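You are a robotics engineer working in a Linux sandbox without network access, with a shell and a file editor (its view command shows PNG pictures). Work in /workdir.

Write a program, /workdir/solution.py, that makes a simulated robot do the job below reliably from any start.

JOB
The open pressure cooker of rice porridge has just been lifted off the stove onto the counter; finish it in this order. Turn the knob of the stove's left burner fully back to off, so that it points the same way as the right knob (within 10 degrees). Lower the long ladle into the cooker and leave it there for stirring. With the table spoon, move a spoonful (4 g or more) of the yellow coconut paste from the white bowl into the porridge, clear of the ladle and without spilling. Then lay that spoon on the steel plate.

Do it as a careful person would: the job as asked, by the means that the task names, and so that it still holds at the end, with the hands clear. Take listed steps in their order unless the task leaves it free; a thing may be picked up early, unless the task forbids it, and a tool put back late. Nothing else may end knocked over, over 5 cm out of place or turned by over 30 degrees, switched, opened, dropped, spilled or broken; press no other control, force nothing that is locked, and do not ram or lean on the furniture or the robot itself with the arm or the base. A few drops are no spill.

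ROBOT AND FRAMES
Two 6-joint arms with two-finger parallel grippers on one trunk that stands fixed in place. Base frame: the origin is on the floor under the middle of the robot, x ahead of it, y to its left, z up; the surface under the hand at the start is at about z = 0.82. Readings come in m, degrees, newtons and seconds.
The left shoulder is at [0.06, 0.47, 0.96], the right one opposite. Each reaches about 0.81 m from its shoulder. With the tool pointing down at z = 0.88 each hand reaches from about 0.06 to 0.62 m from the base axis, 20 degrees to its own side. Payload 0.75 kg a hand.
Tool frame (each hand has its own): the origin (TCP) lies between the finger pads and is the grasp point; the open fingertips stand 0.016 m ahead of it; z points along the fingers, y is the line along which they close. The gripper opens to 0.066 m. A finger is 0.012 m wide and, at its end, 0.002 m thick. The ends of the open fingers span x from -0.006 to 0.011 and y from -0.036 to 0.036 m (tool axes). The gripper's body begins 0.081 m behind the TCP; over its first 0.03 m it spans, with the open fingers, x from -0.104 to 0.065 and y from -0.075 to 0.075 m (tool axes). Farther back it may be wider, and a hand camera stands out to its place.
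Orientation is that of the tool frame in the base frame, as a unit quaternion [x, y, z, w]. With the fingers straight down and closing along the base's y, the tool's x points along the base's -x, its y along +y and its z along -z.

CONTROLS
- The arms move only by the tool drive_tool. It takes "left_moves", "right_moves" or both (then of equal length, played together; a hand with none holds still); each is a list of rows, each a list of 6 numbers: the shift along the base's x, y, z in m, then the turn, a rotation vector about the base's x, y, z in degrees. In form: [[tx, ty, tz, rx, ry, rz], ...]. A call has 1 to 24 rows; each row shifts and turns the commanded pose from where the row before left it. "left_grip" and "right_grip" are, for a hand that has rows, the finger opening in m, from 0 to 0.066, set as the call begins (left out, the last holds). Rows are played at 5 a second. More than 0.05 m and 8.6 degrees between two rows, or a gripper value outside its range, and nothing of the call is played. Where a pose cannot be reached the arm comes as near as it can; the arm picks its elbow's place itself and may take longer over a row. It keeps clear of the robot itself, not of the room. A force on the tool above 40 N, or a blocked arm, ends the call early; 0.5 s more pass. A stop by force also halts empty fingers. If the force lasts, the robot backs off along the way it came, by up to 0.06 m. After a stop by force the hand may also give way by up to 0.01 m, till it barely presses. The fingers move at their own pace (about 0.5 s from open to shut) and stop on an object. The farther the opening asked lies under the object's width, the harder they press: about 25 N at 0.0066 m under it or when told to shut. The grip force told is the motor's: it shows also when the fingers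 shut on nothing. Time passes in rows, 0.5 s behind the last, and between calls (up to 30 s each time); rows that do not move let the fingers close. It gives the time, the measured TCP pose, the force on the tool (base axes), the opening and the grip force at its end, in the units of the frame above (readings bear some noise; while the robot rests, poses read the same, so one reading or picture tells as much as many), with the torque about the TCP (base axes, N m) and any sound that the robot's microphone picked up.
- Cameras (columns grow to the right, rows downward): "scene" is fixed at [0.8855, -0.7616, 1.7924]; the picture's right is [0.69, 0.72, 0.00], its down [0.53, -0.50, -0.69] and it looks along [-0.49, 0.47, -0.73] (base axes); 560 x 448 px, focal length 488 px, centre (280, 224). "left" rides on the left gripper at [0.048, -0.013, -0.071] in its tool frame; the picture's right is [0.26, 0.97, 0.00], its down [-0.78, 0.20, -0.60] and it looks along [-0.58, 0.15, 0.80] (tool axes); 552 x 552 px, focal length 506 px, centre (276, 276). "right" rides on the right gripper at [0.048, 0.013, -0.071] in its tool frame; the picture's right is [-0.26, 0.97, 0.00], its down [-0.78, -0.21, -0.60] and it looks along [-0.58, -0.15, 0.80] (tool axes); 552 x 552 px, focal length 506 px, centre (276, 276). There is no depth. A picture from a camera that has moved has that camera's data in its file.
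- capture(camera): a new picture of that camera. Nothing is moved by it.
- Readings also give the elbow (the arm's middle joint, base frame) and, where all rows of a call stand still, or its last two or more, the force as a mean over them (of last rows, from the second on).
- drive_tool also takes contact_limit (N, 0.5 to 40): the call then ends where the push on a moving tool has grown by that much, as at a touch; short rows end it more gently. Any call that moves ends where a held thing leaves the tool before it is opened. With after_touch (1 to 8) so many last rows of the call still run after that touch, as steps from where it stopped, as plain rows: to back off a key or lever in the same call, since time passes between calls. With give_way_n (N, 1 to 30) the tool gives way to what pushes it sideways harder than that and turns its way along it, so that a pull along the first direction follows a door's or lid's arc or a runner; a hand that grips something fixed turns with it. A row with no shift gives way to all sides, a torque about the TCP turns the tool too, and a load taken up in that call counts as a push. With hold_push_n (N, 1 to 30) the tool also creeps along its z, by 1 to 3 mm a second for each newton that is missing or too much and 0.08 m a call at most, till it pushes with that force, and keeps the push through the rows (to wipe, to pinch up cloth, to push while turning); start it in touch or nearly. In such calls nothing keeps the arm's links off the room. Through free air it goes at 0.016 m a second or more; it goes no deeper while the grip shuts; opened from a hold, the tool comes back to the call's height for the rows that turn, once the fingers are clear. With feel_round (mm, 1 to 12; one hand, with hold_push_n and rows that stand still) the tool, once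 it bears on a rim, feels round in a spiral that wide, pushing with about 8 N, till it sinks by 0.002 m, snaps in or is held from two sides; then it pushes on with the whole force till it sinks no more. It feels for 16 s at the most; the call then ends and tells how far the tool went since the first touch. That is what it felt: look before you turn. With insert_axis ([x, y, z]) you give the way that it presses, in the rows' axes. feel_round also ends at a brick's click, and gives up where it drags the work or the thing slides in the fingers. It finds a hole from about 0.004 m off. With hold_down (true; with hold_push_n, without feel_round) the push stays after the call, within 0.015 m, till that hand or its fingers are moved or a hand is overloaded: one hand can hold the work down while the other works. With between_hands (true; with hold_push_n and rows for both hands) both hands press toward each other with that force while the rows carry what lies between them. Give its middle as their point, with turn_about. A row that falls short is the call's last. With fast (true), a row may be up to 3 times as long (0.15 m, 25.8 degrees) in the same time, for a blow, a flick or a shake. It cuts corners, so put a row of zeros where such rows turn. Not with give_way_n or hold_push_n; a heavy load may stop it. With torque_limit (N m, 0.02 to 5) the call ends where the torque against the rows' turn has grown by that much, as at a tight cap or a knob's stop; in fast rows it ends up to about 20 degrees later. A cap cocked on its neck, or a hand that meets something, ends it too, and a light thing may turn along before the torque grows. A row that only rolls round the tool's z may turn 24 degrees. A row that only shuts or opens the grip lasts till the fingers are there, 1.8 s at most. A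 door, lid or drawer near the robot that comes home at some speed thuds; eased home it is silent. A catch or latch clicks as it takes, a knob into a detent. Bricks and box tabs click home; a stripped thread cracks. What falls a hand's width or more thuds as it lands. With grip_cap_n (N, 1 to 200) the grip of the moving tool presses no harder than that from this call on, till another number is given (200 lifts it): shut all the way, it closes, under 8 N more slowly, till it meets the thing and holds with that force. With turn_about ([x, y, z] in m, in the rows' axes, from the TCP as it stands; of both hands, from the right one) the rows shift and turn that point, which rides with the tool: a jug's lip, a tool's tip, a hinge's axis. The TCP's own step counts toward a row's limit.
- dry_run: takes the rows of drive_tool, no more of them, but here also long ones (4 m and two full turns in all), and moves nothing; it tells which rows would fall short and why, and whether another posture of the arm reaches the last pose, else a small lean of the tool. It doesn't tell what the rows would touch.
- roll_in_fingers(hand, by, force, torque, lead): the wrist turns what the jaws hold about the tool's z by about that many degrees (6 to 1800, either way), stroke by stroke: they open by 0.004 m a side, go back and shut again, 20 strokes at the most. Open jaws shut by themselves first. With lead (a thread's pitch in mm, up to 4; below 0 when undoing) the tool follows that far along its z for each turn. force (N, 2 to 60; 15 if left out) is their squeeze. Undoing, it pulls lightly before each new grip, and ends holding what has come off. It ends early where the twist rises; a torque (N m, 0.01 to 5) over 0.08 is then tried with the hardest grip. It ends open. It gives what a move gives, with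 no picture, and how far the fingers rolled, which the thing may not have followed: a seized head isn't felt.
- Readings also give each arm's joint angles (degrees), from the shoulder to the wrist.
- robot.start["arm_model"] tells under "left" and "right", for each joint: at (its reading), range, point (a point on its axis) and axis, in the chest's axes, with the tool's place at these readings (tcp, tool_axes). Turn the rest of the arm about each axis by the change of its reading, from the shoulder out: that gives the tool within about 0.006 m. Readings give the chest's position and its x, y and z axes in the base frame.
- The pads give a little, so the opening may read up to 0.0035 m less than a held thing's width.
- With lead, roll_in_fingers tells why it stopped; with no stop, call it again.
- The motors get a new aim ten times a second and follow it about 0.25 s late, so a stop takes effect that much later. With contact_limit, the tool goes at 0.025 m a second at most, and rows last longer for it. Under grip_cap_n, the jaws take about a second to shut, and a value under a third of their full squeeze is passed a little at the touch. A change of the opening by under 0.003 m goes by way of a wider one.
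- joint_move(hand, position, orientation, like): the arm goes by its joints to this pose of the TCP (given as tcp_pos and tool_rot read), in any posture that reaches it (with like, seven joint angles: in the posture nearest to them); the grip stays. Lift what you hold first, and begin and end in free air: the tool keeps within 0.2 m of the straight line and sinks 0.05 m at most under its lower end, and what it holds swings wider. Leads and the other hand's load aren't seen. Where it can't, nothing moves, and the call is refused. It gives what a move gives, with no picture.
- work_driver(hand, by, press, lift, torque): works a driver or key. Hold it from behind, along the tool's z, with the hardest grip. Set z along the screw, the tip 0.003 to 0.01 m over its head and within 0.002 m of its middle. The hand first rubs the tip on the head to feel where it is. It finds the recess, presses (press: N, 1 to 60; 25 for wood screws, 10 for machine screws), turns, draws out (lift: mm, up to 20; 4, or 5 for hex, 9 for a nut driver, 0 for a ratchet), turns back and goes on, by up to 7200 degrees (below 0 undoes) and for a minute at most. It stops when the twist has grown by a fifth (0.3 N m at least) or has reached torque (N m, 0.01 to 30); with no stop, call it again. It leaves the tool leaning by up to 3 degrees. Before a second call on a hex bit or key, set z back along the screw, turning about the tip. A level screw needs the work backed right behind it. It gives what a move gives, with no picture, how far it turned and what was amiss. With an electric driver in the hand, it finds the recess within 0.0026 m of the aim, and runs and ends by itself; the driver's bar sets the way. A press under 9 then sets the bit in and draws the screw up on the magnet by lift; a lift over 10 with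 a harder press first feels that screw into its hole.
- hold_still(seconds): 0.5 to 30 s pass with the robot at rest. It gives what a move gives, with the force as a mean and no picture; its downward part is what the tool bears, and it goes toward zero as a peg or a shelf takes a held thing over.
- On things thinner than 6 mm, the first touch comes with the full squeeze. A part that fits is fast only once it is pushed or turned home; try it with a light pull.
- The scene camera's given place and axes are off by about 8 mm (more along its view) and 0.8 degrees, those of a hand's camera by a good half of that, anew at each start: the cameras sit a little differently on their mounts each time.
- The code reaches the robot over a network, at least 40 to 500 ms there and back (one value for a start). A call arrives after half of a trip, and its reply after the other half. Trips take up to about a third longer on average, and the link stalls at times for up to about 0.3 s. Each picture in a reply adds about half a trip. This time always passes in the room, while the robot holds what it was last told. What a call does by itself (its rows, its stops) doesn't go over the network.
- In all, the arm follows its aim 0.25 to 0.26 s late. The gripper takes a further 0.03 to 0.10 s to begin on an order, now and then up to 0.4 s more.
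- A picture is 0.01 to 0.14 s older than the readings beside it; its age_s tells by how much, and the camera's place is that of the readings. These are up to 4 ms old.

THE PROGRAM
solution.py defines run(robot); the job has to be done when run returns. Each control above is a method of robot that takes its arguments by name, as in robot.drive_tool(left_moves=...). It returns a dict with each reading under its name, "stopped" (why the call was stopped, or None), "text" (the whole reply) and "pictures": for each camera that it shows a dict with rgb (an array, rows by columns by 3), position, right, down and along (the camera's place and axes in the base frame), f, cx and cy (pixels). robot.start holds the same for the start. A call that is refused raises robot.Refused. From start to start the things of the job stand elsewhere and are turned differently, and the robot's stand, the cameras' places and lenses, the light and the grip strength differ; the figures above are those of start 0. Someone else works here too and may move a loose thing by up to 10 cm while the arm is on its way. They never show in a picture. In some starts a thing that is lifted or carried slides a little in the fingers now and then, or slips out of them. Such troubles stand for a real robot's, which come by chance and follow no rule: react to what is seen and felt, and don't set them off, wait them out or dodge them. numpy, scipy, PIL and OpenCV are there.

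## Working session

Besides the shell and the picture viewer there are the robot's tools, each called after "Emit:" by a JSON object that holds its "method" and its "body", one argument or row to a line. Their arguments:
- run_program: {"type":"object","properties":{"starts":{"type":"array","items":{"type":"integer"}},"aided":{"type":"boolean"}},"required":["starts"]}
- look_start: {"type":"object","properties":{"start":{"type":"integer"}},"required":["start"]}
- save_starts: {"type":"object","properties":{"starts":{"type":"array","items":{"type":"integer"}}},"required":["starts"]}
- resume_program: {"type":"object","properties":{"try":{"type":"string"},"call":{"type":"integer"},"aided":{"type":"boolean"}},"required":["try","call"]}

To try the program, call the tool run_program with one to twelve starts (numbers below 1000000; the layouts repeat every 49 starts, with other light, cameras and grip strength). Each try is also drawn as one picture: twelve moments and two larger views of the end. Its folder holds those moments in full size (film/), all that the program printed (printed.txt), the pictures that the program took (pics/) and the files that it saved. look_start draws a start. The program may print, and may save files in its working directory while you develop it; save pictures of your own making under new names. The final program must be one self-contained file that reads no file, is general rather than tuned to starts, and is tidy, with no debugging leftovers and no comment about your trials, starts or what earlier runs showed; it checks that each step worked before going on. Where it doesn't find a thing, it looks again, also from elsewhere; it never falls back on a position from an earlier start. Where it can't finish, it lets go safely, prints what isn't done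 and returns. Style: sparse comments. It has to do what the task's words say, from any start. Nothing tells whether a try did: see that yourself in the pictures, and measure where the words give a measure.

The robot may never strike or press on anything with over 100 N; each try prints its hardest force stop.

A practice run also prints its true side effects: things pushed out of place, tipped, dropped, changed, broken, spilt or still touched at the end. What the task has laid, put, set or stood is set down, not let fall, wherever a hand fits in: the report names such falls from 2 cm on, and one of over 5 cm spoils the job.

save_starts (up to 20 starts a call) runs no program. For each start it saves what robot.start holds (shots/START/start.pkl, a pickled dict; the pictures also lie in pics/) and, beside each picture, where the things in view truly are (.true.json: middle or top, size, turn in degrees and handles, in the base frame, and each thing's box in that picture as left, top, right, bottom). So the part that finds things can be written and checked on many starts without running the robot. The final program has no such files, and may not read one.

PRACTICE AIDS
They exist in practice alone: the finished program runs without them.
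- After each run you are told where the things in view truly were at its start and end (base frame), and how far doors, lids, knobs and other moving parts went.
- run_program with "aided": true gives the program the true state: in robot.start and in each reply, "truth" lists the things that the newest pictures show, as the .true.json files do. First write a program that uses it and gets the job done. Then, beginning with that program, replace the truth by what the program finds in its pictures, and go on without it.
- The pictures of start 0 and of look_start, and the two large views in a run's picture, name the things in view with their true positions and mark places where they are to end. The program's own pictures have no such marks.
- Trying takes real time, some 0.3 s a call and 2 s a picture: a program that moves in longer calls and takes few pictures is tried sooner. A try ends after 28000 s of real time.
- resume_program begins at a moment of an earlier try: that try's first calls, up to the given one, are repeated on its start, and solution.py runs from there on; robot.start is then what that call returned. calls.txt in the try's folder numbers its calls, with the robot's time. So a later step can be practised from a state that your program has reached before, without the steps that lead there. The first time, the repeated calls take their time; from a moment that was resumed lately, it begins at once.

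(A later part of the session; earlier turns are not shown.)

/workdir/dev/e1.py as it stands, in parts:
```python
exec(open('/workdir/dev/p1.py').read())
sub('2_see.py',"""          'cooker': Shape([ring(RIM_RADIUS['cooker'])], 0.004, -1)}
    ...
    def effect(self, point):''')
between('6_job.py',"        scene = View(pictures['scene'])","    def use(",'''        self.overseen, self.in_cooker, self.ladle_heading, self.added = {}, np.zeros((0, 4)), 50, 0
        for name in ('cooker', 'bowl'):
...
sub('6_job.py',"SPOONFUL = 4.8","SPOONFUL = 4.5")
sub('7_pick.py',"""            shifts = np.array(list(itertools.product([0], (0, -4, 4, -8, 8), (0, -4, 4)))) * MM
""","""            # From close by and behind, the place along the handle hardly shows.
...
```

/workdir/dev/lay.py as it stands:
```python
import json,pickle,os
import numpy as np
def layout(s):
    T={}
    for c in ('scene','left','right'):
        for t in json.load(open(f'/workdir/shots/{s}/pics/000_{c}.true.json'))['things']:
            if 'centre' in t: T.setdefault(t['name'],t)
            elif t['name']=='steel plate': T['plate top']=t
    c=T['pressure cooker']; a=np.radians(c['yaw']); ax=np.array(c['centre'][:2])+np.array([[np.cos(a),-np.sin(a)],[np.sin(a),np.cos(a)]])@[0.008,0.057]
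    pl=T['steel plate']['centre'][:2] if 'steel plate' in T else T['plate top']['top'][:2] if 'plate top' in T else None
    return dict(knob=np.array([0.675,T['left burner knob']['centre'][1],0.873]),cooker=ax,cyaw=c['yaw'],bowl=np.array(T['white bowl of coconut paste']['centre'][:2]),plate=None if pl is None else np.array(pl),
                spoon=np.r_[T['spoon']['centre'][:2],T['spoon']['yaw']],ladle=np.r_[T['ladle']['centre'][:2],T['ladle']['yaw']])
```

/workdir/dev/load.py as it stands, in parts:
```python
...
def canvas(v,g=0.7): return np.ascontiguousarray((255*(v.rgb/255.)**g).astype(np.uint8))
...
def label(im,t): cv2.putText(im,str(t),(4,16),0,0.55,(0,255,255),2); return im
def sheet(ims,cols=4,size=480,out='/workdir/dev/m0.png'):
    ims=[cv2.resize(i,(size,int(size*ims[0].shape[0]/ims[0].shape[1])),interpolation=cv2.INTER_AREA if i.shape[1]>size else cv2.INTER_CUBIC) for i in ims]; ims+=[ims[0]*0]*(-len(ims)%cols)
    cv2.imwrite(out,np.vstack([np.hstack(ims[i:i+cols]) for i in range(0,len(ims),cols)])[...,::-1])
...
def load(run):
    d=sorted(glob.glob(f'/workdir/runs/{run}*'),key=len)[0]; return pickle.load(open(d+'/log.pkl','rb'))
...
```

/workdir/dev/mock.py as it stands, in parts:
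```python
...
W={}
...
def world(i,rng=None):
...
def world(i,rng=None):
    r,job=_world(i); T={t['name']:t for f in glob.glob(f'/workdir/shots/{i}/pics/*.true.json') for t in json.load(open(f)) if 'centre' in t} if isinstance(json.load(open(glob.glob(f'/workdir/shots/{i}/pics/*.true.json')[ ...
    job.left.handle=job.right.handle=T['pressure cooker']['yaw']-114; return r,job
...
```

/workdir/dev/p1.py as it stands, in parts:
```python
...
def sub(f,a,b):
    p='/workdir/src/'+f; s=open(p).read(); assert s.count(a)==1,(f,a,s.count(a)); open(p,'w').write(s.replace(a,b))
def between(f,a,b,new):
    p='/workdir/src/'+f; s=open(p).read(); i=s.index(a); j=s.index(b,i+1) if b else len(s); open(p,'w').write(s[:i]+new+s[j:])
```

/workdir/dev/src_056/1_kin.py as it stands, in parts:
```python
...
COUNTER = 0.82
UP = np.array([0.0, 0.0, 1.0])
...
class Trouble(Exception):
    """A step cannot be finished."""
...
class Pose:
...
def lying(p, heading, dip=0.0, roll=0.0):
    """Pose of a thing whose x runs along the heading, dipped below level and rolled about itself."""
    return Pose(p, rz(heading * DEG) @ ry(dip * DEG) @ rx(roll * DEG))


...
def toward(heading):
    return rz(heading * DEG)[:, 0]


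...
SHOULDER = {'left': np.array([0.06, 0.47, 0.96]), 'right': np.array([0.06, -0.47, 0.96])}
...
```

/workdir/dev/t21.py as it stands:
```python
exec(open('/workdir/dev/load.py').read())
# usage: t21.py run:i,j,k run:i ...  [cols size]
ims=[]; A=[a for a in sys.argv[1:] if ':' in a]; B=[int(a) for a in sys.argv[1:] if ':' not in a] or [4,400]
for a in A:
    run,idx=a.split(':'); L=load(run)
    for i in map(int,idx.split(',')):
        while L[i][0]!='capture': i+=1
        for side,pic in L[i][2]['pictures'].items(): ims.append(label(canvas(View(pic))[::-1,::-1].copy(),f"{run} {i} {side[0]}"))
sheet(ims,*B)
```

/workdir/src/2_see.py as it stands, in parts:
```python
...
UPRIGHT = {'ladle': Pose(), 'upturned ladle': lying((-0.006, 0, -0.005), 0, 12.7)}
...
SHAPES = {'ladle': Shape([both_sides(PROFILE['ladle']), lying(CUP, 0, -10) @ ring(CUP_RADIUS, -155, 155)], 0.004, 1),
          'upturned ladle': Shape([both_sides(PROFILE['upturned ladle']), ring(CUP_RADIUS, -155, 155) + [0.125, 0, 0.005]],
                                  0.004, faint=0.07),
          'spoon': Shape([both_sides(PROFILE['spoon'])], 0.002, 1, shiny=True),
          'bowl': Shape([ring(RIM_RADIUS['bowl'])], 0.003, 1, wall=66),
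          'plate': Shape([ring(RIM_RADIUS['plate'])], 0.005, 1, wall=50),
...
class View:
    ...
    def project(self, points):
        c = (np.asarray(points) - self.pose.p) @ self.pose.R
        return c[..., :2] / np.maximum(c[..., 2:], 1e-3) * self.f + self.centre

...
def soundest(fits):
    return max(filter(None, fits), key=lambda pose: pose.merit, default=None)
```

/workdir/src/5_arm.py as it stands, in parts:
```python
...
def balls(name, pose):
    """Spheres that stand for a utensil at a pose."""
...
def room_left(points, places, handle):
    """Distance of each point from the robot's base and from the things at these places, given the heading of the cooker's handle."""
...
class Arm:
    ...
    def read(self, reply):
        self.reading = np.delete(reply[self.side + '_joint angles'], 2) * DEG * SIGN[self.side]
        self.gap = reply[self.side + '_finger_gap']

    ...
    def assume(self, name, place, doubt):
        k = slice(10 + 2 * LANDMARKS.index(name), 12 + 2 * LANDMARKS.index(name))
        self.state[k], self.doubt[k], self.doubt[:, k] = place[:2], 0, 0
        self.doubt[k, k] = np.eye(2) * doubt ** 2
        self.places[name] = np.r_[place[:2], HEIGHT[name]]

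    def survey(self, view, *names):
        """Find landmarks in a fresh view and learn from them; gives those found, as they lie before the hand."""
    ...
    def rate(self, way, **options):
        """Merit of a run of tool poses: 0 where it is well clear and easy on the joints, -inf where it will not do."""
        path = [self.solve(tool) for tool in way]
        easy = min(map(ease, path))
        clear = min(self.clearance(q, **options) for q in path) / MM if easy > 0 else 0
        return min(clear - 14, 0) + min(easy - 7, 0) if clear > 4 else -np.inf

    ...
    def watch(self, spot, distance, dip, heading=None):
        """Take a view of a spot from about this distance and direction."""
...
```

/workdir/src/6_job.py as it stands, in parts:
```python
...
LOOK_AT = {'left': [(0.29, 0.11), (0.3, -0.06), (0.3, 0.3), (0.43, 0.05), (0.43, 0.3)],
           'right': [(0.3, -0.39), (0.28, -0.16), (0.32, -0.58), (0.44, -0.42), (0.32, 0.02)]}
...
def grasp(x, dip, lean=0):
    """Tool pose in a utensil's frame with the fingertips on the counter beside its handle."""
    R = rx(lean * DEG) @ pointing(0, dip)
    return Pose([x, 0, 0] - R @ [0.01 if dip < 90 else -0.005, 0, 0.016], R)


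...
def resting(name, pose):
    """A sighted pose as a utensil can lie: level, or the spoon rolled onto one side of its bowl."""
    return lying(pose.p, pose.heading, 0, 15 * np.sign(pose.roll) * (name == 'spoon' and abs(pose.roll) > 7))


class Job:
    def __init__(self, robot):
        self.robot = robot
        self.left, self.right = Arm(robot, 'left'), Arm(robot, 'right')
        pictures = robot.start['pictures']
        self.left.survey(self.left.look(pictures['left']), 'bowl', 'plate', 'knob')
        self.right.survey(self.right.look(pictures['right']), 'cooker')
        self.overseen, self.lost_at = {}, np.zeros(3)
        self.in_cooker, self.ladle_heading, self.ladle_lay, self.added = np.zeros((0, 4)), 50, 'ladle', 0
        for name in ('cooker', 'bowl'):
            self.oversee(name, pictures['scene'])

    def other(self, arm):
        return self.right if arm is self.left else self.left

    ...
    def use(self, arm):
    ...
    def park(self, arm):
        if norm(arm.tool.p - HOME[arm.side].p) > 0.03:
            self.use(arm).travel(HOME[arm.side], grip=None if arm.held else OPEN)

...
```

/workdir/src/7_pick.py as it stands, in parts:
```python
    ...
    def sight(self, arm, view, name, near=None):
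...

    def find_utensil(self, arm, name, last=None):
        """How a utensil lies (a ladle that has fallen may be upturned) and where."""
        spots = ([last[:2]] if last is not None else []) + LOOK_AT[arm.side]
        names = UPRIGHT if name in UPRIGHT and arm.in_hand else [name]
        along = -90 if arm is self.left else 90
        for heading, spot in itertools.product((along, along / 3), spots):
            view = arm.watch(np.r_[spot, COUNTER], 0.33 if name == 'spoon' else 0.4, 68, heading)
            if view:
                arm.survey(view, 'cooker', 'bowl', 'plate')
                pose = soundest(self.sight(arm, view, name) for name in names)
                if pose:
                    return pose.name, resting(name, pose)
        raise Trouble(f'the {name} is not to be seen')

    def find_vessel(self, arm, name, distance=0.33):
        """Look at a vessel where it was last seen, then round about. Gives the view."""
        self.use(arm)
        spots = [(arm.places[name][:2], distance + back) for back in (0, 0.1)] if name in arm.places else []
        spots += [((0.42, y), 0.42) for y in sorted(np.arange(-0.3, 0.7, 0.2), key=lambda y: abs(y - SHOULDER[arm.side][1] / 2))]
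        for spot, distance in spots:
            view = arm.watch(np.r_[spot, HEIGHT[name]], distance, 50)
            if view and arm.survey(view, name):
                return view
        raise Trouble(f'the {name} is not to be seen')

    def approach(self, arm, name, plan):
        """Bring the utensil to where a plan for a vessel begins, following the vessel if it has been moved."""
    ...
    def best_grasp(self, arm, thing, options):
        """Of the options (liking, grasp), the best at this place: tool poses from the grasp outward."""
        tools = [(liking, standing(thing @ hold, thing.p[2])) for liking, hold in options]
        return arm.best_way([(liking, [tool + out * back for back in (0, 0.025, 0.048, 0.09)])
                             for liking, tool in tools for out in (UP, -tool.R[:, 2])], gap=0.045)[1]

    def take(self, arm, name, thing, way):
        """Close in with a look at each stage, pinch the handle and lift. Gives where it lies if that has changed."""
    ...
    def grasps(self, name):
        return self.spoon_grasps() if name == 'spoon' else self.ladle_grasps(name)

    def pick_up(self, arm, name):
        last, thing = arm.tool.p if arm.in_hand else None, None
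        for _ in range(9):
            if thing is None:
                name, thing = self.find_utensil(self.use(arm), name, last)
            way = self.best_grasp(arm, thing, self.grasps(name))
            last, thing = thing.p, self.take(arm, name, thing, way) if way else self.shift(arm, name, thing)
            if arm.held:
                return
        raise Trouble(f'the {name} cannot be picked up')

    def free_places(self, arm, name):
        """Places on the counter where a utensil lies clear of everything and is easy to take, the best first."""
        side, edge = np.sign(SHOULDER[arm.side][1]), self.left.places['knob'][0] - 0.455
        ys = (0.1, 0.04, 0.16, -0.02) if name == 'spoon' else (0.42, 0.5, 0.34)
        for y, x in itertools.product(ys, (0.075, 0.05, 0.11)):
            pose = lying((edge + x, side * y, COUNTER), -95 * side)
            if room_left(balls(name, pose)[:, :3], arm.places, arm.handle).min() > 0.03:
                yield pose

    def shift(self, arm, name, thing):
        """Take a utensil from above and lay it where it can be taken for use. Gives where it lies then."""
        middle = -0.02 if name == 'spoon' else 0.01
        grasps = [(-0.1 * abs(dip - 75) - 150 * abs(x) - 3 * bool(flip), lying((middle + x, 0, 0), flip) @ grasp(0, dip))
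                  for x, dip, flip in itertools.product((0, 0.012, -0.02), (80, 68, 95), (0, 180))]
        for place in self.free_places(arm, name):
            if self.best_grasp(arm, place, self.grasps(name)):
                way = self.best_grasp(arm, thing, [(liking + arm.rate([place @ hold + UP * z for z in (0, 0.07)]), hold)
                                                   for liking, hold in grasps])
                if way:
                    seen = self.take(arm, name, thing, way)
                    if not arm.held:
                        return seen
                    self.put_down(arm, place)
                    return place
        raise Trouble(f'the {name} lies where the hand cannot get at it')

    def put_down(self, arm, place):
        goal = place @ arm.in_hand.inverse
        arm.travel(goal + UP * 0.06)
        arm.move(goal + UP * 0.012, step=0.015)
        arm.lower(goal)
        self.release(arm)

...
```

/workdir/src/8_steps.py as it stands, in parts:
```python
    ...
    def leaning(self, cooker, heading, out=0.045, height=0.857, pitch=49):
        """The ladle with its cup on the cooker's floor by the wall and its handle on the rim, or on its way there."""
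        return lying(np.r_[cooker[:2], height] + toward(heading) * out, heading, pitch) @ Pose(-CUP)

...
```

Emit:
{"method": "run_program", "body": {
  "starts": [7,8,9,10,11,12,13,14,15,16,17,20],
  "aided": true
}}

```text
start 7: the program ran to its end; ended at 140 s after 81 calls; force stops 0; side effects: none; picture: runs/059_start7/film.png
truly, at the start (base frame, m): left burner knob middle [0.666, 0.07, 0.873], turned to 90.0 degrees (shut 0.0, open 180.0); ladle middle [0.298, -0.347, 0.825], turned -89.0 degrees; pressure cooker middle [0.432, -0.127, 0.89], turned 0.0 degrees; spoon middle [0.294, 0.171, 0.829], turned -138.0 degrees; white bowl of coconut paste middle [0.477, 0.163, 0.85], turned 89.0 degrees; steel plate top [0.339, 0.447, 0.821], turned 145.0 degrees; steel plate middle [0.339, 0.447, 0.83], turned 145.0 degrees
truly, at the end (base frame, m): left burner knob middle [0.666, 0.07, 0.873], turned to -0.0 degrees (shut 0.0, open 180.0); ladle middle [0.404, -0.117, 0.93], turned -128.0 degrees; pressure cooker middle [0.432, -0.127, 0.89], turned 0.0 degrees; spoon middle [0.342, 0.449, 0.837], turned -70.0 degrees; white bowl of coconut paste middle [0.479, 0.162, 0.85], turned 89.0 degrees; steel plate top [0.339, 0.447, 0.821], turned 145.0 degrees; steel plate middle [0.339, 0.447, 0.83], turned 145.0 degrees; steel bowl middle [0.585, 0.56, 0.845], turned -90.0 degrees
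truly, parts that move: left burner knob turns from 0 (shut) to 180 (open) degrees: 90 at the start, -0 to 90 on the way, -0 at the end; lighter button slides from 0 (shut) to 14 (open) mm: -0 at the start, -0 to -0 on the way, -0 at the end; right burner knob turns from 0 (shut) to 180 (open) degrees: 0 at the start, 0 to 0 on the way, 0 at the end
 g 11.9 #59
 tip r 58 off ladle 58 z 34
 fl 515 #69
 fl 546 #79
[8, 33, 69, 79]

start 8: the program ran to its end; ended at 195 s after 121 calls; force stops 0; side effects: none; picture: runs/059_start8/film.png
truly, at the start (base frame, m): left burner knob middle [0.666, 0.02, 0.873], turned to 90.0 degrees (shut 0.0, open 180.0); ladle middle [0.298, -0.397, 0.825], turned -89.0 degrees; pressure cooker middle [0.432, -0.177, 0.89], turned 0.0 degrees; spoon middle [0.254, 0.007, 0.829], turned 87.0 degrees; white bowl of coconut paste middle [0.491, 0.121, 0.85], turned 32.0 degrees; steel plate top [0.339, 0.408, 0.821], turned -153.0 degrees
truly, at the end (base frame, m): left burner knob middle [0.666, 0.02, 0.873], turned to -0.0 degrees (shut 0.0, open 180.0); ladle middle [0.408, -0.159, 0.925], turned -129.0 degrees; pressure cooker middle [0.432, -0.177, 0.89], turned 0.0 degrees; spoon middle [0.337, 0.408, 0.836], turned -69.0 degrees; white bowl of coconut paste middle [0.491, 0.121, 0.85], turned 32.0 degrees; steel plate top [0.339, 0.408, 0.821], turned -153.0 degrees; steel plate middle [0.339, 0.408, 0.83], turned -153.0 degrees; steel bowl middle [0.585, 0.51, 0.845], turned -90.0 degrees
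truly, parts that move: left burner knob turns from 0 (shut) to 180 (open) degrees: 90 at the start, -0 to 90 on the way, -0 at the end; lighter button slides from 0 (shut) to 14 (open) mm: -0 at the start, -0 to -0 on the way, -0 at the end; right burner knob turns from 0 (shut) to 180 (open) degrees: 0 at the start, 0 to 0 on the way, 0 at the end; right pot cupboard door turns from 0 (shut) to 108 (open) degrees: 0 at the start, 0 to 0 on the way, 0 at the end
Trying again: the ladle has slipped from the fingers.
 leans False #30 50 vs 94.0 10
 ladle #36 None
 upturned ladle #36 [0.7 9.4 8.1] 2.5 s0.99/0.82
 upturned ladle #38 [-3.7 32.7 -4.1] 1.2 s0.81/0.74
 upturned ladle #41 [ 0.  10.7 -0.8] -0.1 s0.75/0.55
 leans True #58 44 vs 51.0 35
 g 5.1 #99
 tip r 59 off ladle 59 z 36
 fl 506 #109
 fl 623 #119
[8, 58, 109, 119]

start 9: the program ran to its end; ended at 140 s after 83 calls; force stops 0; side effects: none; picture: runs/059_start9/film.png
truly, at the start (base frame, m): left burner knob middle [0.666, 0.07, 0.873], turned to 90.0 degrees (shut 0.0, open 180.0); ladle middle [0.298, -0.347, 0.825], turned -89.0 degrees; pressure cooker middle [0.432, -0.127, 0.89], turned 0.0 degrees; spoon middle [0.32, 0.16, 0.829], turned -60.0 degrees; white bowl of coconut paste middle [0.492, 0.221, 0.85], turned 90.0 degrees; steel plate top [0.318, 0.469, 0.821], turned -9.0 degrees; steel plate middle [0.318, 0.469, 0.83], turned -9.0 degrees
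truly, at the end (base frame, m): left burner knob middle [0.666, 0.07, 0.873], turned to -0.0 degrees (shut 0.0, open 180.0); ladle middle [0.403, -0.107, 0.925], turned -132.0 degrees; pressure cooker middle [0.432, -0.127, 0.89], turned 0.0 degrees; spoon middle [0.315, 0.487, 0.84], turned -69.0 degrees; white bowl of coconut paste middle [0.493, 0.22, 0.85], turned 90.0 degrees; steel plate top [0.318, 0.469, 0.821], turned -9.0 degrees; steel plate middle [0.318, 0.469, 0.83], turned -9.0 degrees; steel bowl middle [0.585, 0.56, 0.845], turned -90.0 degrees
truly, parts that move: left burner knob turns from 0 (shut) to 180 (open) degrees: 90 at the start, -0 to 90 on the way, -0 at the end; lighter button slides from 0 (shut) to 14 (open) mm: -0 at the start, -0 to -0 on the way, -0 at the end; right burner knob turns from 0 (shut) to 180 (open) degrees: 0 at the start, 0 to 0 on the way, 0 at the end
 g 6.9 #61
 hold spoon #64 [-10   7  -3   6  68]
 tip r 61 off ladle 59 z 40
 fl 269 #71
 hold spoon #72 [-23   2  -8  11  58]
 hold spoon #77 [-21   2  -3   2  62]
 fl 603 #81
[8, 35, 71, 81]

start 10: the program ran to its end; ended at 157 s after 90 calls; force stops 0; side effects: none; picture: runs/059_start10/film.png
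truly, at the start (base frame, m): left burner knob middle [0.666, 0.02, 0.873], turned to 90.0 degrees (shut 0.0, open 180.0); ladle middle [0.298, -0.397, 0.825], turned -89.0 degrees; pressure cooker middle [0.432, -0.177, 0.89], turned 0.0 degrees; spoon middle [0.289, 0.009, 0.829], turned -92.0 degrees; white bowl of coconut paste middle [0.498, 0.147, 0.85], turned 75.0 degrees; steel plate top [0.327, 0.392, 0.821], turned 31.0 degrees; steel plate middle [0.327, 0.392, 0.83], turned 31.0 degrees
truly, at the end (base frame, m): left burner knob middle [0.666, 0.02, 0.873], turned to -0.0 degrees (shut 0.0, open 180.0); ladle middle [0.406, -0.163, 0.927], turned -129.0 degrees; pressure cooker middle [0.432, -0.177, 0.89], turned 0.0 degrees; spoon middle [0.329, 0.398, 0.839], turned -70.0 degrees; white bowl of coconut paste middle [0.504, 0.144, 0.85], turned 73.0 degrees; steel plate top [0.327, 0.392, 0.821], turned 31.0 degrees; steel plate middle [0.327, 0.392, 0.83], turned 31.0 degrees; steel bowl middle [0.585, 0.51, 0.845], turned -90.0 degrees
truly, parts that move: left burner knob turns from 0 (shut) to 180 (open) degrees: 90 at the start, -0 to 90 on the way, -0 at the end; lighter button slides from 0 (shut) to 14 (open) mm: -0 at the start, -0 to -0 on the way, -0 at the end; right burner knob turns from 0 (shut) to 180 (open) degrees: 0 at the start, 0 to 0 on the way, 0 at the end
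 g 4.3 #59
 MOVED white bowl of coconut paste #65 [ 6. -3.  0.]
 g 9.2 #68
 tip r 57 off ladle 57 z 37
 fl 523 #78
 fl 411 #88
[8, 33, 78, 88]

start 11: the program ran to its end; ended at 166 s after 90 calls; force stops 0; side effects: none; picture: runs/059_start11/film.png
truly, at the start (base frame, m): left burner knob middle [0.666, 0.02, 0.873], turned to 90.0 degrees (shut 0.0, open 180.0); ladle middle [0.298, -0.397, 0.825], turned -89.0 degrees; pressure cooker middle [0.432, -0.177, 0.89], turned 0.0 degrees; spoon middle [0.304, 0.157, 0.829], turned -79.0 degrees; white bowl of coconut paste middle [0.47, 0.13, 0.85], turned -90.0 degrees; steel plate top [0.369, 0.4, 0.821], turned -166.0 degrees
truly, at the end (base frame, m): left burner knob middle [0.666, 0.02, 0.873], turned to -0.0 degrees (shut 0.0, open 180.0); ladle middle [0.403, -0.163, 0.928], turned -131.0 degrees; pressure cooker middle [0.432, -0.177, 0.89], turned 0.0 degrees; spoon middle [0.367, 0.406, 0.839], turned -69.0 degrees; white bowl of coconut paste middle [0.473, 0.129, 0.85], turned -91.0 degrees; steel plate top [0.369, 0.4, 0.821], turned -166.0 degrees; steel plate middle [0.369, 0.4, 0.83], turned -166.0 degrees; steel bowl middle [0.585, 0.51, 0.845], turned -90.0 degrees
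truly, parts that move: left burner knob turns from 0 (shut) to 180 (open) degrees: 90 at the start, -0 to 90 on the way, -0 at the end; lighter button slides from 0 (shut) to 14 (open) mm: -0 at the start, -0 to -0 on the way, -0 at the end; right burner knob turns from 0 (shut) to 180 (open) degrees: 0 at the start, 0 to 0 on the way, 0 at the end
 hold spoon #50 [-7 12  4  0 73]
 g 4.3 #59
 g 11.9 #68
 tip r 59 off ladle 59 z 39
 fl 563 #78
 fl 550 #88
[8, 33, 78, 88]

start 12: the program ran to its end; ended at 209 s after 131 calls; force stops 0; side effects: none; picture: runs/059_start12/film.png
truly, at the start (base frame, m): left burner knob middle [0.666, 0.02, 0.873], turned to 90.0 degrees (shut 0.0, open 180.0); ladle middle [0.253, -0.446, 0.825], turned -86.0 degrees; pressure cooker middle [0.432, -0.177, 0.89], turned 0.0 degrees; spoon middle [0.262, 0.055, 0.829], turned -97.0 degrees; white bowl of coconut paste middle [0.428, 0.104, 0.85], turned -78.0 degrees; steel plate top [0.336, 0.347, 0.821], turned -128.0 degrees; steel plate middle [0.336, 0.347, 0.83], turned -128.0 degrees
truly, at the end (base frame, m): left burner knob middle [0.666, 0.02, 0.873], turned to -0.0 degrees (shut 0.0, open 180.0); ladle middle [0.407, -0.166, 0.928], turned -129.0 degrees; pressure cooker middle [0.432, -0.177, 0.89], turned 0.0 degrees; spoon middle [0.333, 0.348, 0.836], turned -69.0 degrees; white bowl of coconut paste middle [0.433, 0.099, 0.85], turned -80.0 degrees; steel plate top [0.336, 0.347, 0.821], turned -128.0 degrees; steel plate middle [0.336, 0.347, 0.83], turned -128.0 degrees; steel bowl middle [0.585, 0.51, 0.845], turned -90.0 degrees
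truly, parts that move: left burner knob turns from 0 (shut) to 180 (open) degrees: 90 at the start, -0 to 90 on the way, -0 at the end; lighter button slides from 0 (shut) to 14 (open) mm: -0 at the start, -0 to -0 on the way, -0 at the end; right burner knob turns from 0 (shut) to 180 (open) degrees: 0 at the start, 0 to 0 on the way, 0 at the end
 MOVED spoon #45 [ 19. -49.   0.]
 MOVED spoon #46 [ 3. -8.  0.]
 spoon #46 None
 hold spoon #64 [ 1  8 -5 16 75]
 g 0.7 #67
 MOVED white bowl of coconut paste #72 [ 5. -4.  0.]
 g 0.7 #76
Trying again: the left arm finds no clear way.
 hold spoon #79 [-2  6  1  4 78]
 g 10.5 #109
 tip r 58 off ladle 60 z 42
 fl 630 #119
 fl 879 #129
[8, 33, 119, 129]

start 13: the program ran to its end; ended at 210 s after 117 calls; force stops 0; side effects: none; picture: runs/059_start13/film.png
truly, at the start (base frame, m): left burner knob middle [0.666, 0.07, 0.873], turned to 90.0 degrees (shut 0.0, open 180.0); ladle middle [0.298, -0.347, 0.825], turned -89.0 degrees; pressure cooker middle [0.495, -0.164, 0.89], turned 5.0 degrees; spoon middle [0.276, 0.023, 0.829], turned 92.0 degrees; white bowl of coconut paste middle [0.409, 0.119, 0.85], turned -96.0 degrees; steel plate top [0.366, 0.467, 0.821], turned 157.0 degrees; steel plate middle [0.366, 0.467, 0.83], turned 157.0 degrees
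truly, at the end (base frame, m): left burner knob middle [0.666, 0.07, 0.873], turned to -0.0 degrees (shut 0.0, open 180.0); ladle middle [0.462, -0.15, 0.927], turned -131.0 degrees; pressure cooker middle [0.495, -0.164, 0.89], turned 5.0 degrees; spoon middle [0.366, 0.468, 0.837], turned -71.0 degrees; white bowl of coconut paste middle [0.42, 0.104, 0.85], turned -95.0 degrees; steel plate top [0.366, 0.467, 0.821], turned 157.0 degrees; steel plate middle [0.366, 0.467, 0.83], turned 157.0 degrees; steel bowl middle [0.585, 0.56, 0.845], turned -90.0 degrees
truly, parts that move: left burner knob turns from 0 (shut) to 180 (open) degrees: 90 at the start, -0 to 90 on the way, -0 at the end; lighter button slides from 0 (shut) to 14 (open) mm: -0 at the start, -0 to -0 on the way, -0 at the end; right burner knob turns from 0 (shut) to 180 (open) degrees: 0 at the start, 0 to 0 on the way, 0 at the end
 hold spoon #68 [ 3 -4  0 -1 83]
 MOVED white bowl of coconut paste #74 [ 5. -5.  0.]
 g 4.3 #77
 g 0.7 #86
 MOVED white bowl of coconut paste #91 [ 5. -8.  0.]
 g 16.8 #95
 tip r 54 off ladle 55 z 32
 fl 482 #105
 fl 579 #115
[8, 33, 105, 115]

start 14: the program ran to its end; ended at 178 s after 100 calls; force stops 0; side effects: none; picture: runs/059_start14/film.png
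truly, at the start (base frame, m): left burner knob middle [0.666, 0.02, 0.873], turned to 90.0 degrees (shut 0.0, open 180.0); ladle middle [0.298, -0.397, 0.825], turned -89.0 degrees; pressure cooker middle [0.432, -0.177, 0.89], turned 0.0 degrees; spoon middle [0.242, 0.147, 0.829], turned 91.0 degrees; white bowl of coconut paste middle [0.487, 0.148, 0.85], turned -60.0 degrees; steel plate top [0.336, 0.398, 0.821], turned -118.0 degrees; steel plate middle [0.336, 0.398, 0.83], turned -118.0 degrees
truly, at the end (base frame, m): left burner knob middle [0.666, 0.02, 0.873], turned to -0.0 degrees (shut 0.0, open 180.0); ladle middle [0.401, -0.161, 0.928], turned -131.0 degrees; pressure cooker middle [0.432, -0.177, 0.89], turned 0.0 degrees; spoon middle [0.339, 0.4, 0.837], turned -68.0 degrees; white bowl of coconut paste middle [0.496, 0.141, 0.85], turned -61.0 degrees; steel plate top [0.336, 0.398, 0.821], turned -118.0 degrees; steel plate middle [0.336, 0.398, 0.83], turned -118.0 degrees; steel bowl middle [0.585, 0.51, 0.845], turned -90.0 degrees
truly, parts that move: left burner knob turns from 0 (shut) to 180 (open) degrees: 90 at the start, -0 to 90 on the way, -0 at the end; lighter button slides from 0 (shut) to 14 (open) mm: -0 at the start, -0 to -0 on the way, -0 at the end; right burner knob turns from 0 (shut) to 180 (open) degrees: 0 at the start, 0 to 0 on the way, 0 at the end
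 MOVED white bowl of coconut paste #57 [ 6. -5.  0.]
 g 4.3 #60
 g 0.7 #69
 g 11.9 #78
 tip r 56 off ladle 54 z 38
 hold spoon #86 [-1  9 -3  5 73]
 fl 467 #88
 fl 656 #98
[8, 33, 88, 98]

start 15: the program ran to its end; ended at 138 s after 89 calls; force stops 0; side effects: none; picture: runs/059_start15/film.png
truly, at the start (base frame, m): left burner knob middle [0.666, 0.02, 0.873], turned to 90.0 degrees (shut 0.0, open 180.0); ladle middle [0.298, -0.397, 0.825], turned -89.0 degrees; pressure cooker middle [0.432, -0.177, 0.89], turned 0.0 degrees; spoon middle [0.323, 0.179, 0.829], turned -112.0 degrees; white bowl of coconut paste middle [0.47, 0.13, 0.85], turned -90.0 degrees; steel plate top [0.323, 0.416, 0.821], turned -83.0 degrees; steel plate middle [0.323, 0.416, 0.83], turned -83.0 degrees
truly, at the end (base frame, m): left burner knob middle [0.666, 0.02, 0.873], turned to -0.0 degrees (shut 0.0, open 180.0); ladle middle [0.401, -0.161, 0.928], turned -132.0 degrees; pressure cooker middle [0.432, -0.177, 0.89], turned 0.0 degrees; spoon middle [0.322, 0.417, 0.837], turned -69.0 degrees; white bowl of coconut paste middle [0.475, 0.126, 0.85], turned -91.0 degrees; steel plate top [0.323, 0.416, 0.821], turned -83.0 degrees; steel plate middle [0.323, 0.416, 0.83], turned -83.0 degrees; steel bowl middle [0.585, 0.51, 0.845], turned -90.0 degrees
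truly, parts that move: left burner knob turns from 0 (shut) to 180 (open) degrees: 90 at the start, -0 to 90 on the way, -0 at the end; lighter button slides from 0 (shut) to 14 (open) mm: -0 at the start, -0 to -0 on the way, -0 at the end; right burner knob turns from 0 (shut) to 180 (open) degrees: 0 at the start, 0 to 0 on the way, 0 at the end
 MOVED spoon #45 [  7. -49.   0.]
 spoon #46 None
 MOVED white bowl of coconut paste #64 [ 5. -4.  0.]
 g 6.9 #67
 tip r 55 off ladle 53 z 34
 fl 440 #77
 fl 410 #87
[8, 33, 77, 87]

start 16: the program ran to its end; ended at 167 s after 83 calls; force stops 0; side effects: none; picture: runs/059_start16/film.png
truly, at the start (base frame, m): left burner knob middle [0.666, 0.07, 0.873], turned to 90.0 degrees (shut 0.0, open 180.0); ladle middle [0.298, -0.347, 0.825], turned -89.0 degrees; pressure cooker middle [0.432, -0.127, 0.89], turned 0.0 degrees; spoon middle [0.289, 0.187, 0.829], turned 33.0 degrees; white bowl of coconut paste middle [0.47, 0.18, 0.85], turned -90.0 degrees; steel plate top [0.381, 0.44, 0.821], turned 168.0 degrees
truly, at the end (base frame, m): left burner knob middle [0.666, 0.07, 0.873], turned to -0.0 degrees (shut 0.0, open 180.0); ladle middle [0.4, -0.109, 0.927], turned -132.0 degrees; pressure cooker middle [0.432, -0.127, 0.89], turned 0.0 degrees; spoon middle [0.38, 0.439, 0.835], turned -71.0 degrees; white bowl of coconut paste middle [0.473, 0.176, 0.85], turned -89.0 degrees; steel plate top [0.381, 0.44, 0.821], turned 168.0 degrees; steel plate middle [0.381, 0.44, 0.83], turned 168.0 degrees; steel bowl middle [0.585, 0.56, 0.845], turned -90.0 degrees
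truly, parts that move: left burner knob turns from 0 (shut) to 180 (open) degrees: 90 at the start, -0 to 90 on the way, -0 at the end; lighter button slides from 0 (shut) to 14 (open) mm: -0 at the start, -0 to -0 on the way, -0 at the end; right burner knob turns from 0 (shut) to 180 (open) degrees: 0 at the start, 0 to 0 on the way, 0 at the end; right pot cupboard door turns from 0 (shut) to 108 (open) degrees: 0 at the start, 0 to 0 on the way, 0 at the end; left pot cupboard door turns from 0 (shut) to 108 (open) degrees: 0 at the start, 0 to 0 on the way, 0 at the end
 leans True #33 42 vs 48.0 37
 g 6.9 #61
 tip r 56 off ladle 51 z 35
 fl 29 #71
 fl 691 #81
[8, 33, 71, 81]

start 17: the program ran to its end; ended at 149 s after 86 calls; force stops 2, the hardest at 40 N; side effects: none; picture: runs/059_start17/film.png
truly, at the start (base frame, m): left burner knob middle [0.666, -0.03, 0.873], turned to 90.0 degrees (shut 0.0, open 180.0); ladle middle [0.298, -0.447, 0.825], turned -89.0 degrees; pressure cooker middle [0.432, -0.227, 0.89], turned 0.0 degrees; spoon middle [0.312, 0.061, 0.829], turned 22.0 degrees; white bowl of coconut paste middle [0.496, 0.071, 0.85], turned -10.0 degrees; steel plate top [0.378, 0.302, 0.821], turned -11.0 degrees; steel plate middle [0.378, 0.302, 0.83], turned -11.0 degrees
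truly, at the end (base frame, m): left burner knob middle [0.666, -0.03, 0.873], turned to -0.0 degrees (shut 0.0, open 180.0); ladle middle [0.404, -0.211, 0.927], turned -131.0 degrees; pressure cooker middle [0.432, -0.227, 0.89], turned 0.0 degrees; spoon middle [0.37, -0.029, 0.829], turned 36.0 degrees; white bowl of coconut paste middle [0.496, 0.071, 0.85], turned -10.0 degrees; steel plate top [0.378, 0.302, 0.821], turned -11.0 degrees; steel plate middle [0.378, 0.302, 0.83], turned -11.0 degrees; steel bowl middle [0.585, 0.46, 0.845], turned -90.0 degrees; right burner knob middle [0.666, -0.341, 0.873], turned to 0.0 degrees (shut 0.0, open 180.0)
truly, parts that move: left burner knob turns from 0 (shut) to 180 (open) degrees: 90 at the start, -0 to 90 on the way, -0 at the end; lighter button slides from 0 (shut) to 14 (open) mm: -0 at the start, -0 to -0 on the way, -0 at the end; right burner knob turns from 0 (shut) to 180 (open) degrees: 0 at the start, 0 to 0 on the way, 0 at the end; right pot cupboard door turns from 0 (shut) to 108 (open) degrees: 0 at the start, 0 to 0 on the way, 0 at the end
 MOVED spoon #54 [ 32. -50.   0.]
 MOVED spoon #55 [ 19. -30.   0.]
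 spoon #55 None
 MOVED spoon #56 [  7. -10.   0.]
Trying again: the spoon lies where the hand cannot get at it.
Trying again: the spoon lies where the hand cannot get at it.
Trying again: the spoon lies where the hand cannot get at it.
TROUBLE the spoon lies where the hand cannot get at it 85 ['add_paste', 'pick_up', 'shift']
[15, 42]

start 20: the program ran to its end; ended at 172 s after 101 calls; force stops 0; side effects: none; picture: runs/059_start20/film.png
truly, at the start (base frame, m): left burner knob middle [0.666, 0.02, 0.873], turned to 90.0 degrees (shut 0.0, open 180.0); ladle middle [0.298, -0.397, 0.825], turned -89.0 degrees; pressure cooker middle [0.493, -0.219, 0.89], turned 5.0 degrees; spoon middle [0.267, 0.124, 0.829], turned -101.0 degrees; white bowl of coconut paste middle [0.488, 0.129, 0.85], turned -14.0 degrees; steel plate top [0.376, 0.38, 0.821], turned 165.0 degrees; steel plate middle [0.376, 0.38, 0.83], turned 165.0 degrees
truly, at the end (base frame, m): left burner knob middle [0.666, 0.02, 0.873], turned to -0.0 degrees (shut 0.0, open 180.0); ladle middle [0.459, -0.199, 0.925], turned -133.0 degrees; pressure cooker middle [0.493, -0.219, 0.89], turned 5.0 degrees; spoon middle [0.377, 0.381, 0.836], turned -70.0 degrees; white bowl of coconut paste middle [0.491, 0.127, 0.85], turned -15.0 degrees; steel plate top [0.376, 0.38, 0.821], turned 165.0 degrees; steel plate middle [0.376, 0.38, 0.83], turned 165.0 degrees; steel bowl middle [0.585, 0.51, 0.845], turned -90.0 degrees
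truly, parts that move: left burner knob turns from 0 (shut) to 180 (open) degrees: 90 at the start, -0 to 90 on the way, -0 at the end; lighter button slides from 0 (shut) to 14 (open) mm: -0 at the start, -0 to -0 on the way, -0 at the end; right burner knob turns from 0 (shut) to 180 (open) degrees: 0 at the start, 0 to 0 on the way, 0 at the end
 ladle #19 None
 MOVED spoon #53 [ 60. -12.   0.]
 spoon #54 None
 g 11.9 #79
 tip r 54 off ladle 52 z 32
 fl 432 #89
 fl 484 #99
[8, 41, 89, 99]
```

```bash
cd /workdir/dev; cat > t22.py <<'EOF'
exec(open('/workdir/dev/load.py').read())
# crops round the spoon's scoop in right-camera pictures: t22.py run:i,j [run...]
ims=[]
for a in sys.argv[1:]:
  run,idx=a.split(':'); L=load(run)
  for i in map(int,idx.split(',')):
        r=L[i][2]; t=[t for t in r['truth'] if t['name']=='spoon'][0]
        v=View(r['pictures']['right']); c=v.project(lying(t['centre'],t['yaw'],t['tilt'] if t['tilt']<60 else 0)@[.062,0,.004]); k=1.7
        M=np.array([[k,0,160-k*c[0]],[0,k,150-k*c[1]]])
        ims.append(label(cv2.warpAffine(canvas(v,1),M,(320,220),flags=cv2.INTER_CUBIC)[::-1,::-1].copy(),f"{run} {i} tilt {t['tilt']}"))
sheet(ims,4,320)
EOF
python3 t22.py 059_start12:67,76,109 059_start13:77,86,95 059_start14:60,69,78 059_start10:59,68 059_start11:59; cp m0.png m1.png; python3 t21.py 059_start17:55,58 059_start8:36,38 059_start20:19 059_start16:71 3 420
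```

```text
(no output)
```

View /workdir/dev/m1.png

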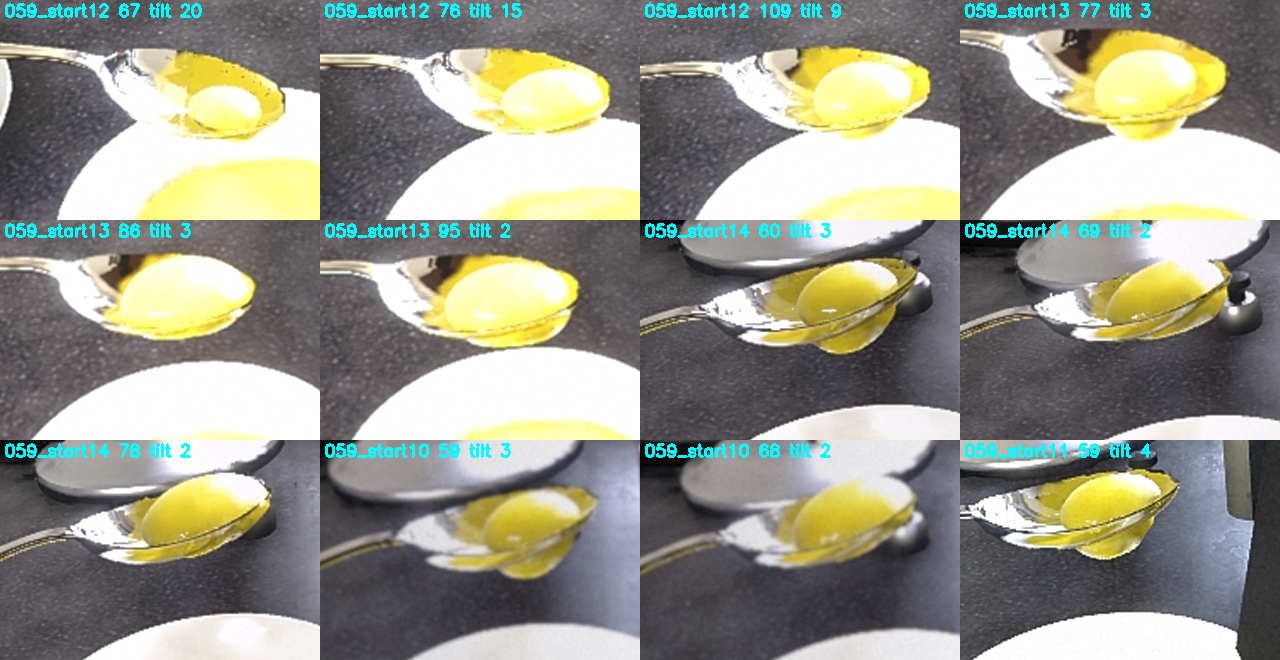

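View /workdir/dev/m0.png

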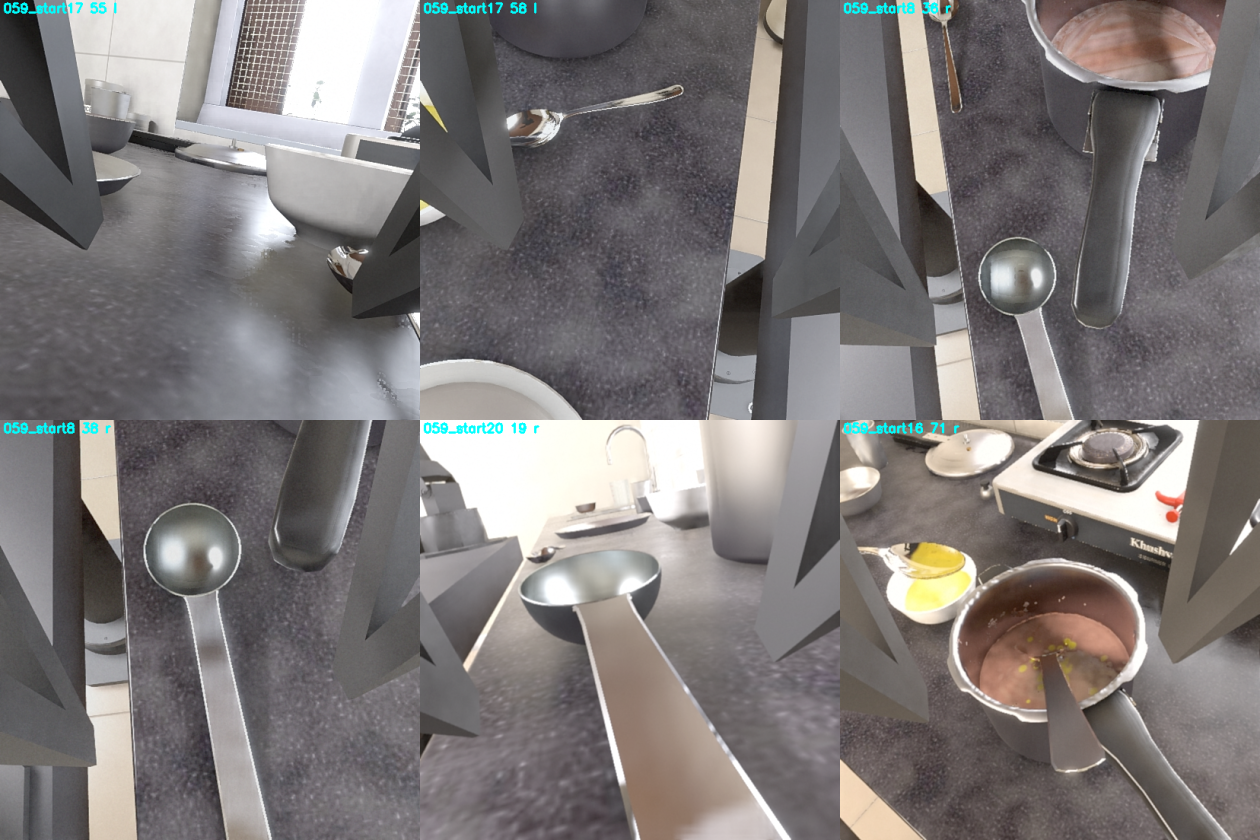

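```bash
cd /workdir/dev; cp -r ../src src_059; cat > t55.py <<'EOF'
# moved spoons in the mock: t55.py seed count
exec(open('/workdir/dev/mock.py').read())
import traceback,collections
rng=np.random.default_rng(int(sys.argv[1])); C=collections.Counter(); t0=time.time()
for n in range(int(sys.argv[2])):
    i=int(rng.integers(40)); r,job=world(i); s=W['spoon']; h=job.left.handle
    for a in (job.left,job.right):
        for k,p in W['places'].items(): a.assume(k,p,.005)
    while True:
        new=lying(s.p+toward(rng.uniform(0,360))*rng.uniform(.04,.11),s.heading+rng.uniform(-25,25)); pts=new@SHAPES['spoon'].points
        if (new@np.array([[-.09,0,0],[.07,0,0]]))[:,0].min()>W['places']['knob'][0]-.45 and room_left(pts,W['places'],h).min()>.006: break
    if n==0 and sys.argv[1]=='0':
        i=17; r,job=world(i); new=lying([.37,-.029,COUNTER],36)
        for a in (job.left,job.right):
            for k,p in W['places'].items(): a.assume(k,p,.005)
    W['spoon']=new; job.in_cooker=balls('ladle',job.leaning(np.zeros(3),50)-UP*.96)+[0,0,0,.015]; job.left.in_hand=Pose()
    t1=time.time()
    try:
        job.park(job.right); job.left.watch(new.p,.33,68,-90); job.pick_up(job.left,'spoon'); job.approach(job.left,'bowl',job.scooping_way); k='ok %d'%W['notes'].count('rel spoon')
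    except Trouble as e:
        k='fail'; print(i,(new.p[:2]*1e3).round(),round(new.heading),'room %.0f'%(room_left(new@SHAPES['spoon'].points,W['places'],job.left.handle).min()*1e3),'cooker',((W['places']['cooker']-new.p)[:2]*1e3).round(),'bowl',((W['places']['bowl']-new.p)[:2]*1e3).round(),str(e)[4:40],[f.name for f in traceback.extract_tb(e.__traceback__)][2:])
    C[k]+=1; C['slowest']=max(C['slowest'],round(time.time()-t1))
print(dict(C),round(time.time()-t0))
EOF
(python3 t55.py 0 100 > a.txt 2>&1 & python3 t55.py 1 100 > b.txt 2>&1; wait); cut -c1-170 a.txt b.txt
```

```text
17 [370. -29.] 36 room 1 cooker [  70. -141.] bowl [126. 100.] spoon lies where the hand cannot get ['shift']
8 [272. -94.] 94 room 66 cooker [168. -26.] bowl [219. 215.] spoon lies where the hand cannot get ['shift']
8 [277. -71.] 69 room 61 cooker [163. -49.] bowl [214. 192.] spoon lies where the hand cannot get ['shift']
{'fail': 3, 'slowest': 4, 'ok 0': 76, 'ok 1': 21} 66
10 [298. -67.] -110 room 47 cooker [142. -53.] bowl [200. 214.] spoon lies where the hand cannot get ['shift']
21 [329. 257.] -176 room 11 cooker [ 111. -377.] bowl [ 166. -132.] spoon lies where the hand cannot get ['shift']
13 [335. -64.] 68 room 37 cooker [163. -42.] bowl [ 74. 183.] spoon lies where the hand cannot get ['shift']
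15 [420. 192.] -134 room 7 cooker [  20. -312.] bowl [ 50. -62.] spoon cannot be picked up []
13 [355. -44.] 112 room 10 cooker [143. -63.] bowl [ 54. 163.] spoon lies where the hand cannot get ['shift']
11 [387. 101.] -58 room 8 cooker [  53. -221.] bowl [83. 29.] spoon cannot be picked up []
22 [390. 180.] -118 room 20 cooker [  50. -250.] bowl [ 93. -17.] spoon lies where the hand cannot get ['shift']
23 [378.  54.] 172 room 14 cooker [  62. -124.] bowl [ 92. 126.] spoon lies where the hand cannot get ['shift']
{'ok 0': 77, 'slowest': 6, 'ok 1': 15, 'fail': 8} 85
```

```bash
cd /workdir/dev; cat > e2.py <<'EOF'
exec(open('/workdir/dev/p1.py').read())
between('7_pick.py',"    def find_utensil","    def find_vessel",'''    def find_utensil(self, arm, name):
        """How a utensil lies (a ladle that has fallen may be upturned) and where."""
        names = UPRIGHT if name in UPRIGHT and arm.in_hand else [name]
        along = -90 if arm is self.left else 90
        for heading, spot in itertools.product((along, along / 3), self.lay_at[arm.side] + LOOK_AT[arm.side]):
            for again in (False, True):
                view = arm.watch(np.r_[spot, COUNTER], 0.33 if name == 'spoon' else 0.4, 68, heading)
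                if view:
                    arm.survey(view, 'cooker', 'bowl', 'plate')
                pose = view and soundest(self.sight(arm, view, name) for name in names)
                if not pose:
                    break
                if again or len(names) == 1 or pose.share > 0.85:
                    return pose.name, resting(name, pose)
                spot = pose.p[:2]
        raise Trouble(f'the {name} is not to be seen')

''')
between('7_pick.py',"    def pick_up","    def put_down",'''    def pick_up(self, arm, name):
        thing = None
        for _ in range(9):
            if thing is None:
                name, thing = self.find_utensil(self.use(arm), name)
            self.lay_at[arm.side] = [thing.p[:2]]
            way = self.best_grasp(arm, thing, self.grasps(name))
            thing = self.take(arm, name, thing, way) if way else self.shift(arm, name, thing)
            if arm.held:
                return
        raise Trouble(f'the {name} cannot be picked up')

    def free_places(self, arm, name):
        """Places on the counter where a utensil lies clear of everything, those first where it is easy to take."""
        side, edge = np.sign(SHOULDER[arm.side][1]), self.left.places['knob'][0] - 0.455
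        ys = (0.1, 0.04, 0.16, -0.02) if name == 'spoon' else (0.42, 0.5, 0.34)
        for heading, y, x in itertools.product((-95, -50, -140, 0, 45, 180), ys, (0.075, 0.05, 0.11)):
            pose = lying((edge + x, side * y, COUNTER), heading * side)
            points = balls(name, pose)[:, :3]
            if room_left(points, arm.places, arm.handle).min() > 0.03 and points[:, 0].min() > edge + 0.01:
                yield pose

    def shift(self, arm, name, thing):
        """Take a utensil with either hand and lay it where it can be taken for use. Gives where it lies then, if known."""
        middle, uses = -0.02 if name == 'spoon' else 0.01, self.grasps(name)
        holds = [(-0.1 * abs(dip - 75) - 150 * abs(x) - 3 * bool(flip) - 0.4 * abs(lean),
                  lying((middle + x, 0, 0), flip) @ grasp(0, dip, lean))
                 for x, dip, flip, lean in itertools.product((0, 0.015, -0.02, -0.04), (80, 68, 95, 52), (0, 180), (0, 22, -22))
                 if x >= 0 or not lean]
        for mover in (arm, self.other(arm)):
            self.park(self.other(mover))
            usable = [hold for hold in holds if self.best_grasp(self.use(mover), thing, [hold])]
            for place in self.free_places(arm, name) if usable else ():
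                way = self.best_grasp(mover, thing, [(liking + mover.rate([place @ hold + UP * z for z in (0, 0.07)]), hold)
                                                     for liking, hold in usable])
                if way and self.best_grasp(arm, place, uses):
                    seen = self.take(mover, name, thing, way)
                    if mover.held:
                        self.put_down(mover, place)
                        seen, self.lay_at[arm.side] = place, [place.p[:2]]
                    self.park(self.other(arm))
                    self.use(arm)
                    return seen
        raise Trouble(f'the {name} lies where no hand can get at it')

''')
sub('6_job.py',"self.overseen, self.lost_at = {}, np.zeros(3)","self.overseen, self.lay_at, self.lost_at = {}, {'left': [], 'right': []}, np.zeros(3)")
EOF
python3 e2.py; (python3 t55.py 0 100 > a.txt 2>&1 & python3 t55.py 1 100 > b.txt 2>&1; wait); cut -c1-170 a.txt b.txt
```

```text
{'ok 1': 24, 'slowest': 2, 'ok 0': 76} 67
2 [308. 190.] 178 room 26 cooker [ 132. -310.] bowl [182. -91.] spoon cannot be picked up []
10 [298. -67.] -110 room 47 cooker [142. -53.] bowl [200. 214.] spoon cannot be picked up []
21 [329. 257.] -176 room 11 cooker [ 111. -377.] bowl [ 166. -132.] spoon lies where no hand can get at  ['shift']
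15 [420. 192.] -134 room 7 cooker [  20. -312.] bowl [ 50. -62.] spoon cannot be picked up []
7 [387. 202.] -122 room 27 cooker [  53. -272.] bowl [ 90. -39.] spoon cannot be picked up []
11 [387. 101.] -58 room 8 cooker [  53. -221.] bowl [83. 29.] spoon cannot be picked up []
22 [390. 180.] -118 room 20 cooker [  50. -250.] bowl [ 93. -17.] spoon cannot be picked up []
{'ok 0': 77, 'slowest': 10, 'fail': 7, 'ok 1': 16} 111
```

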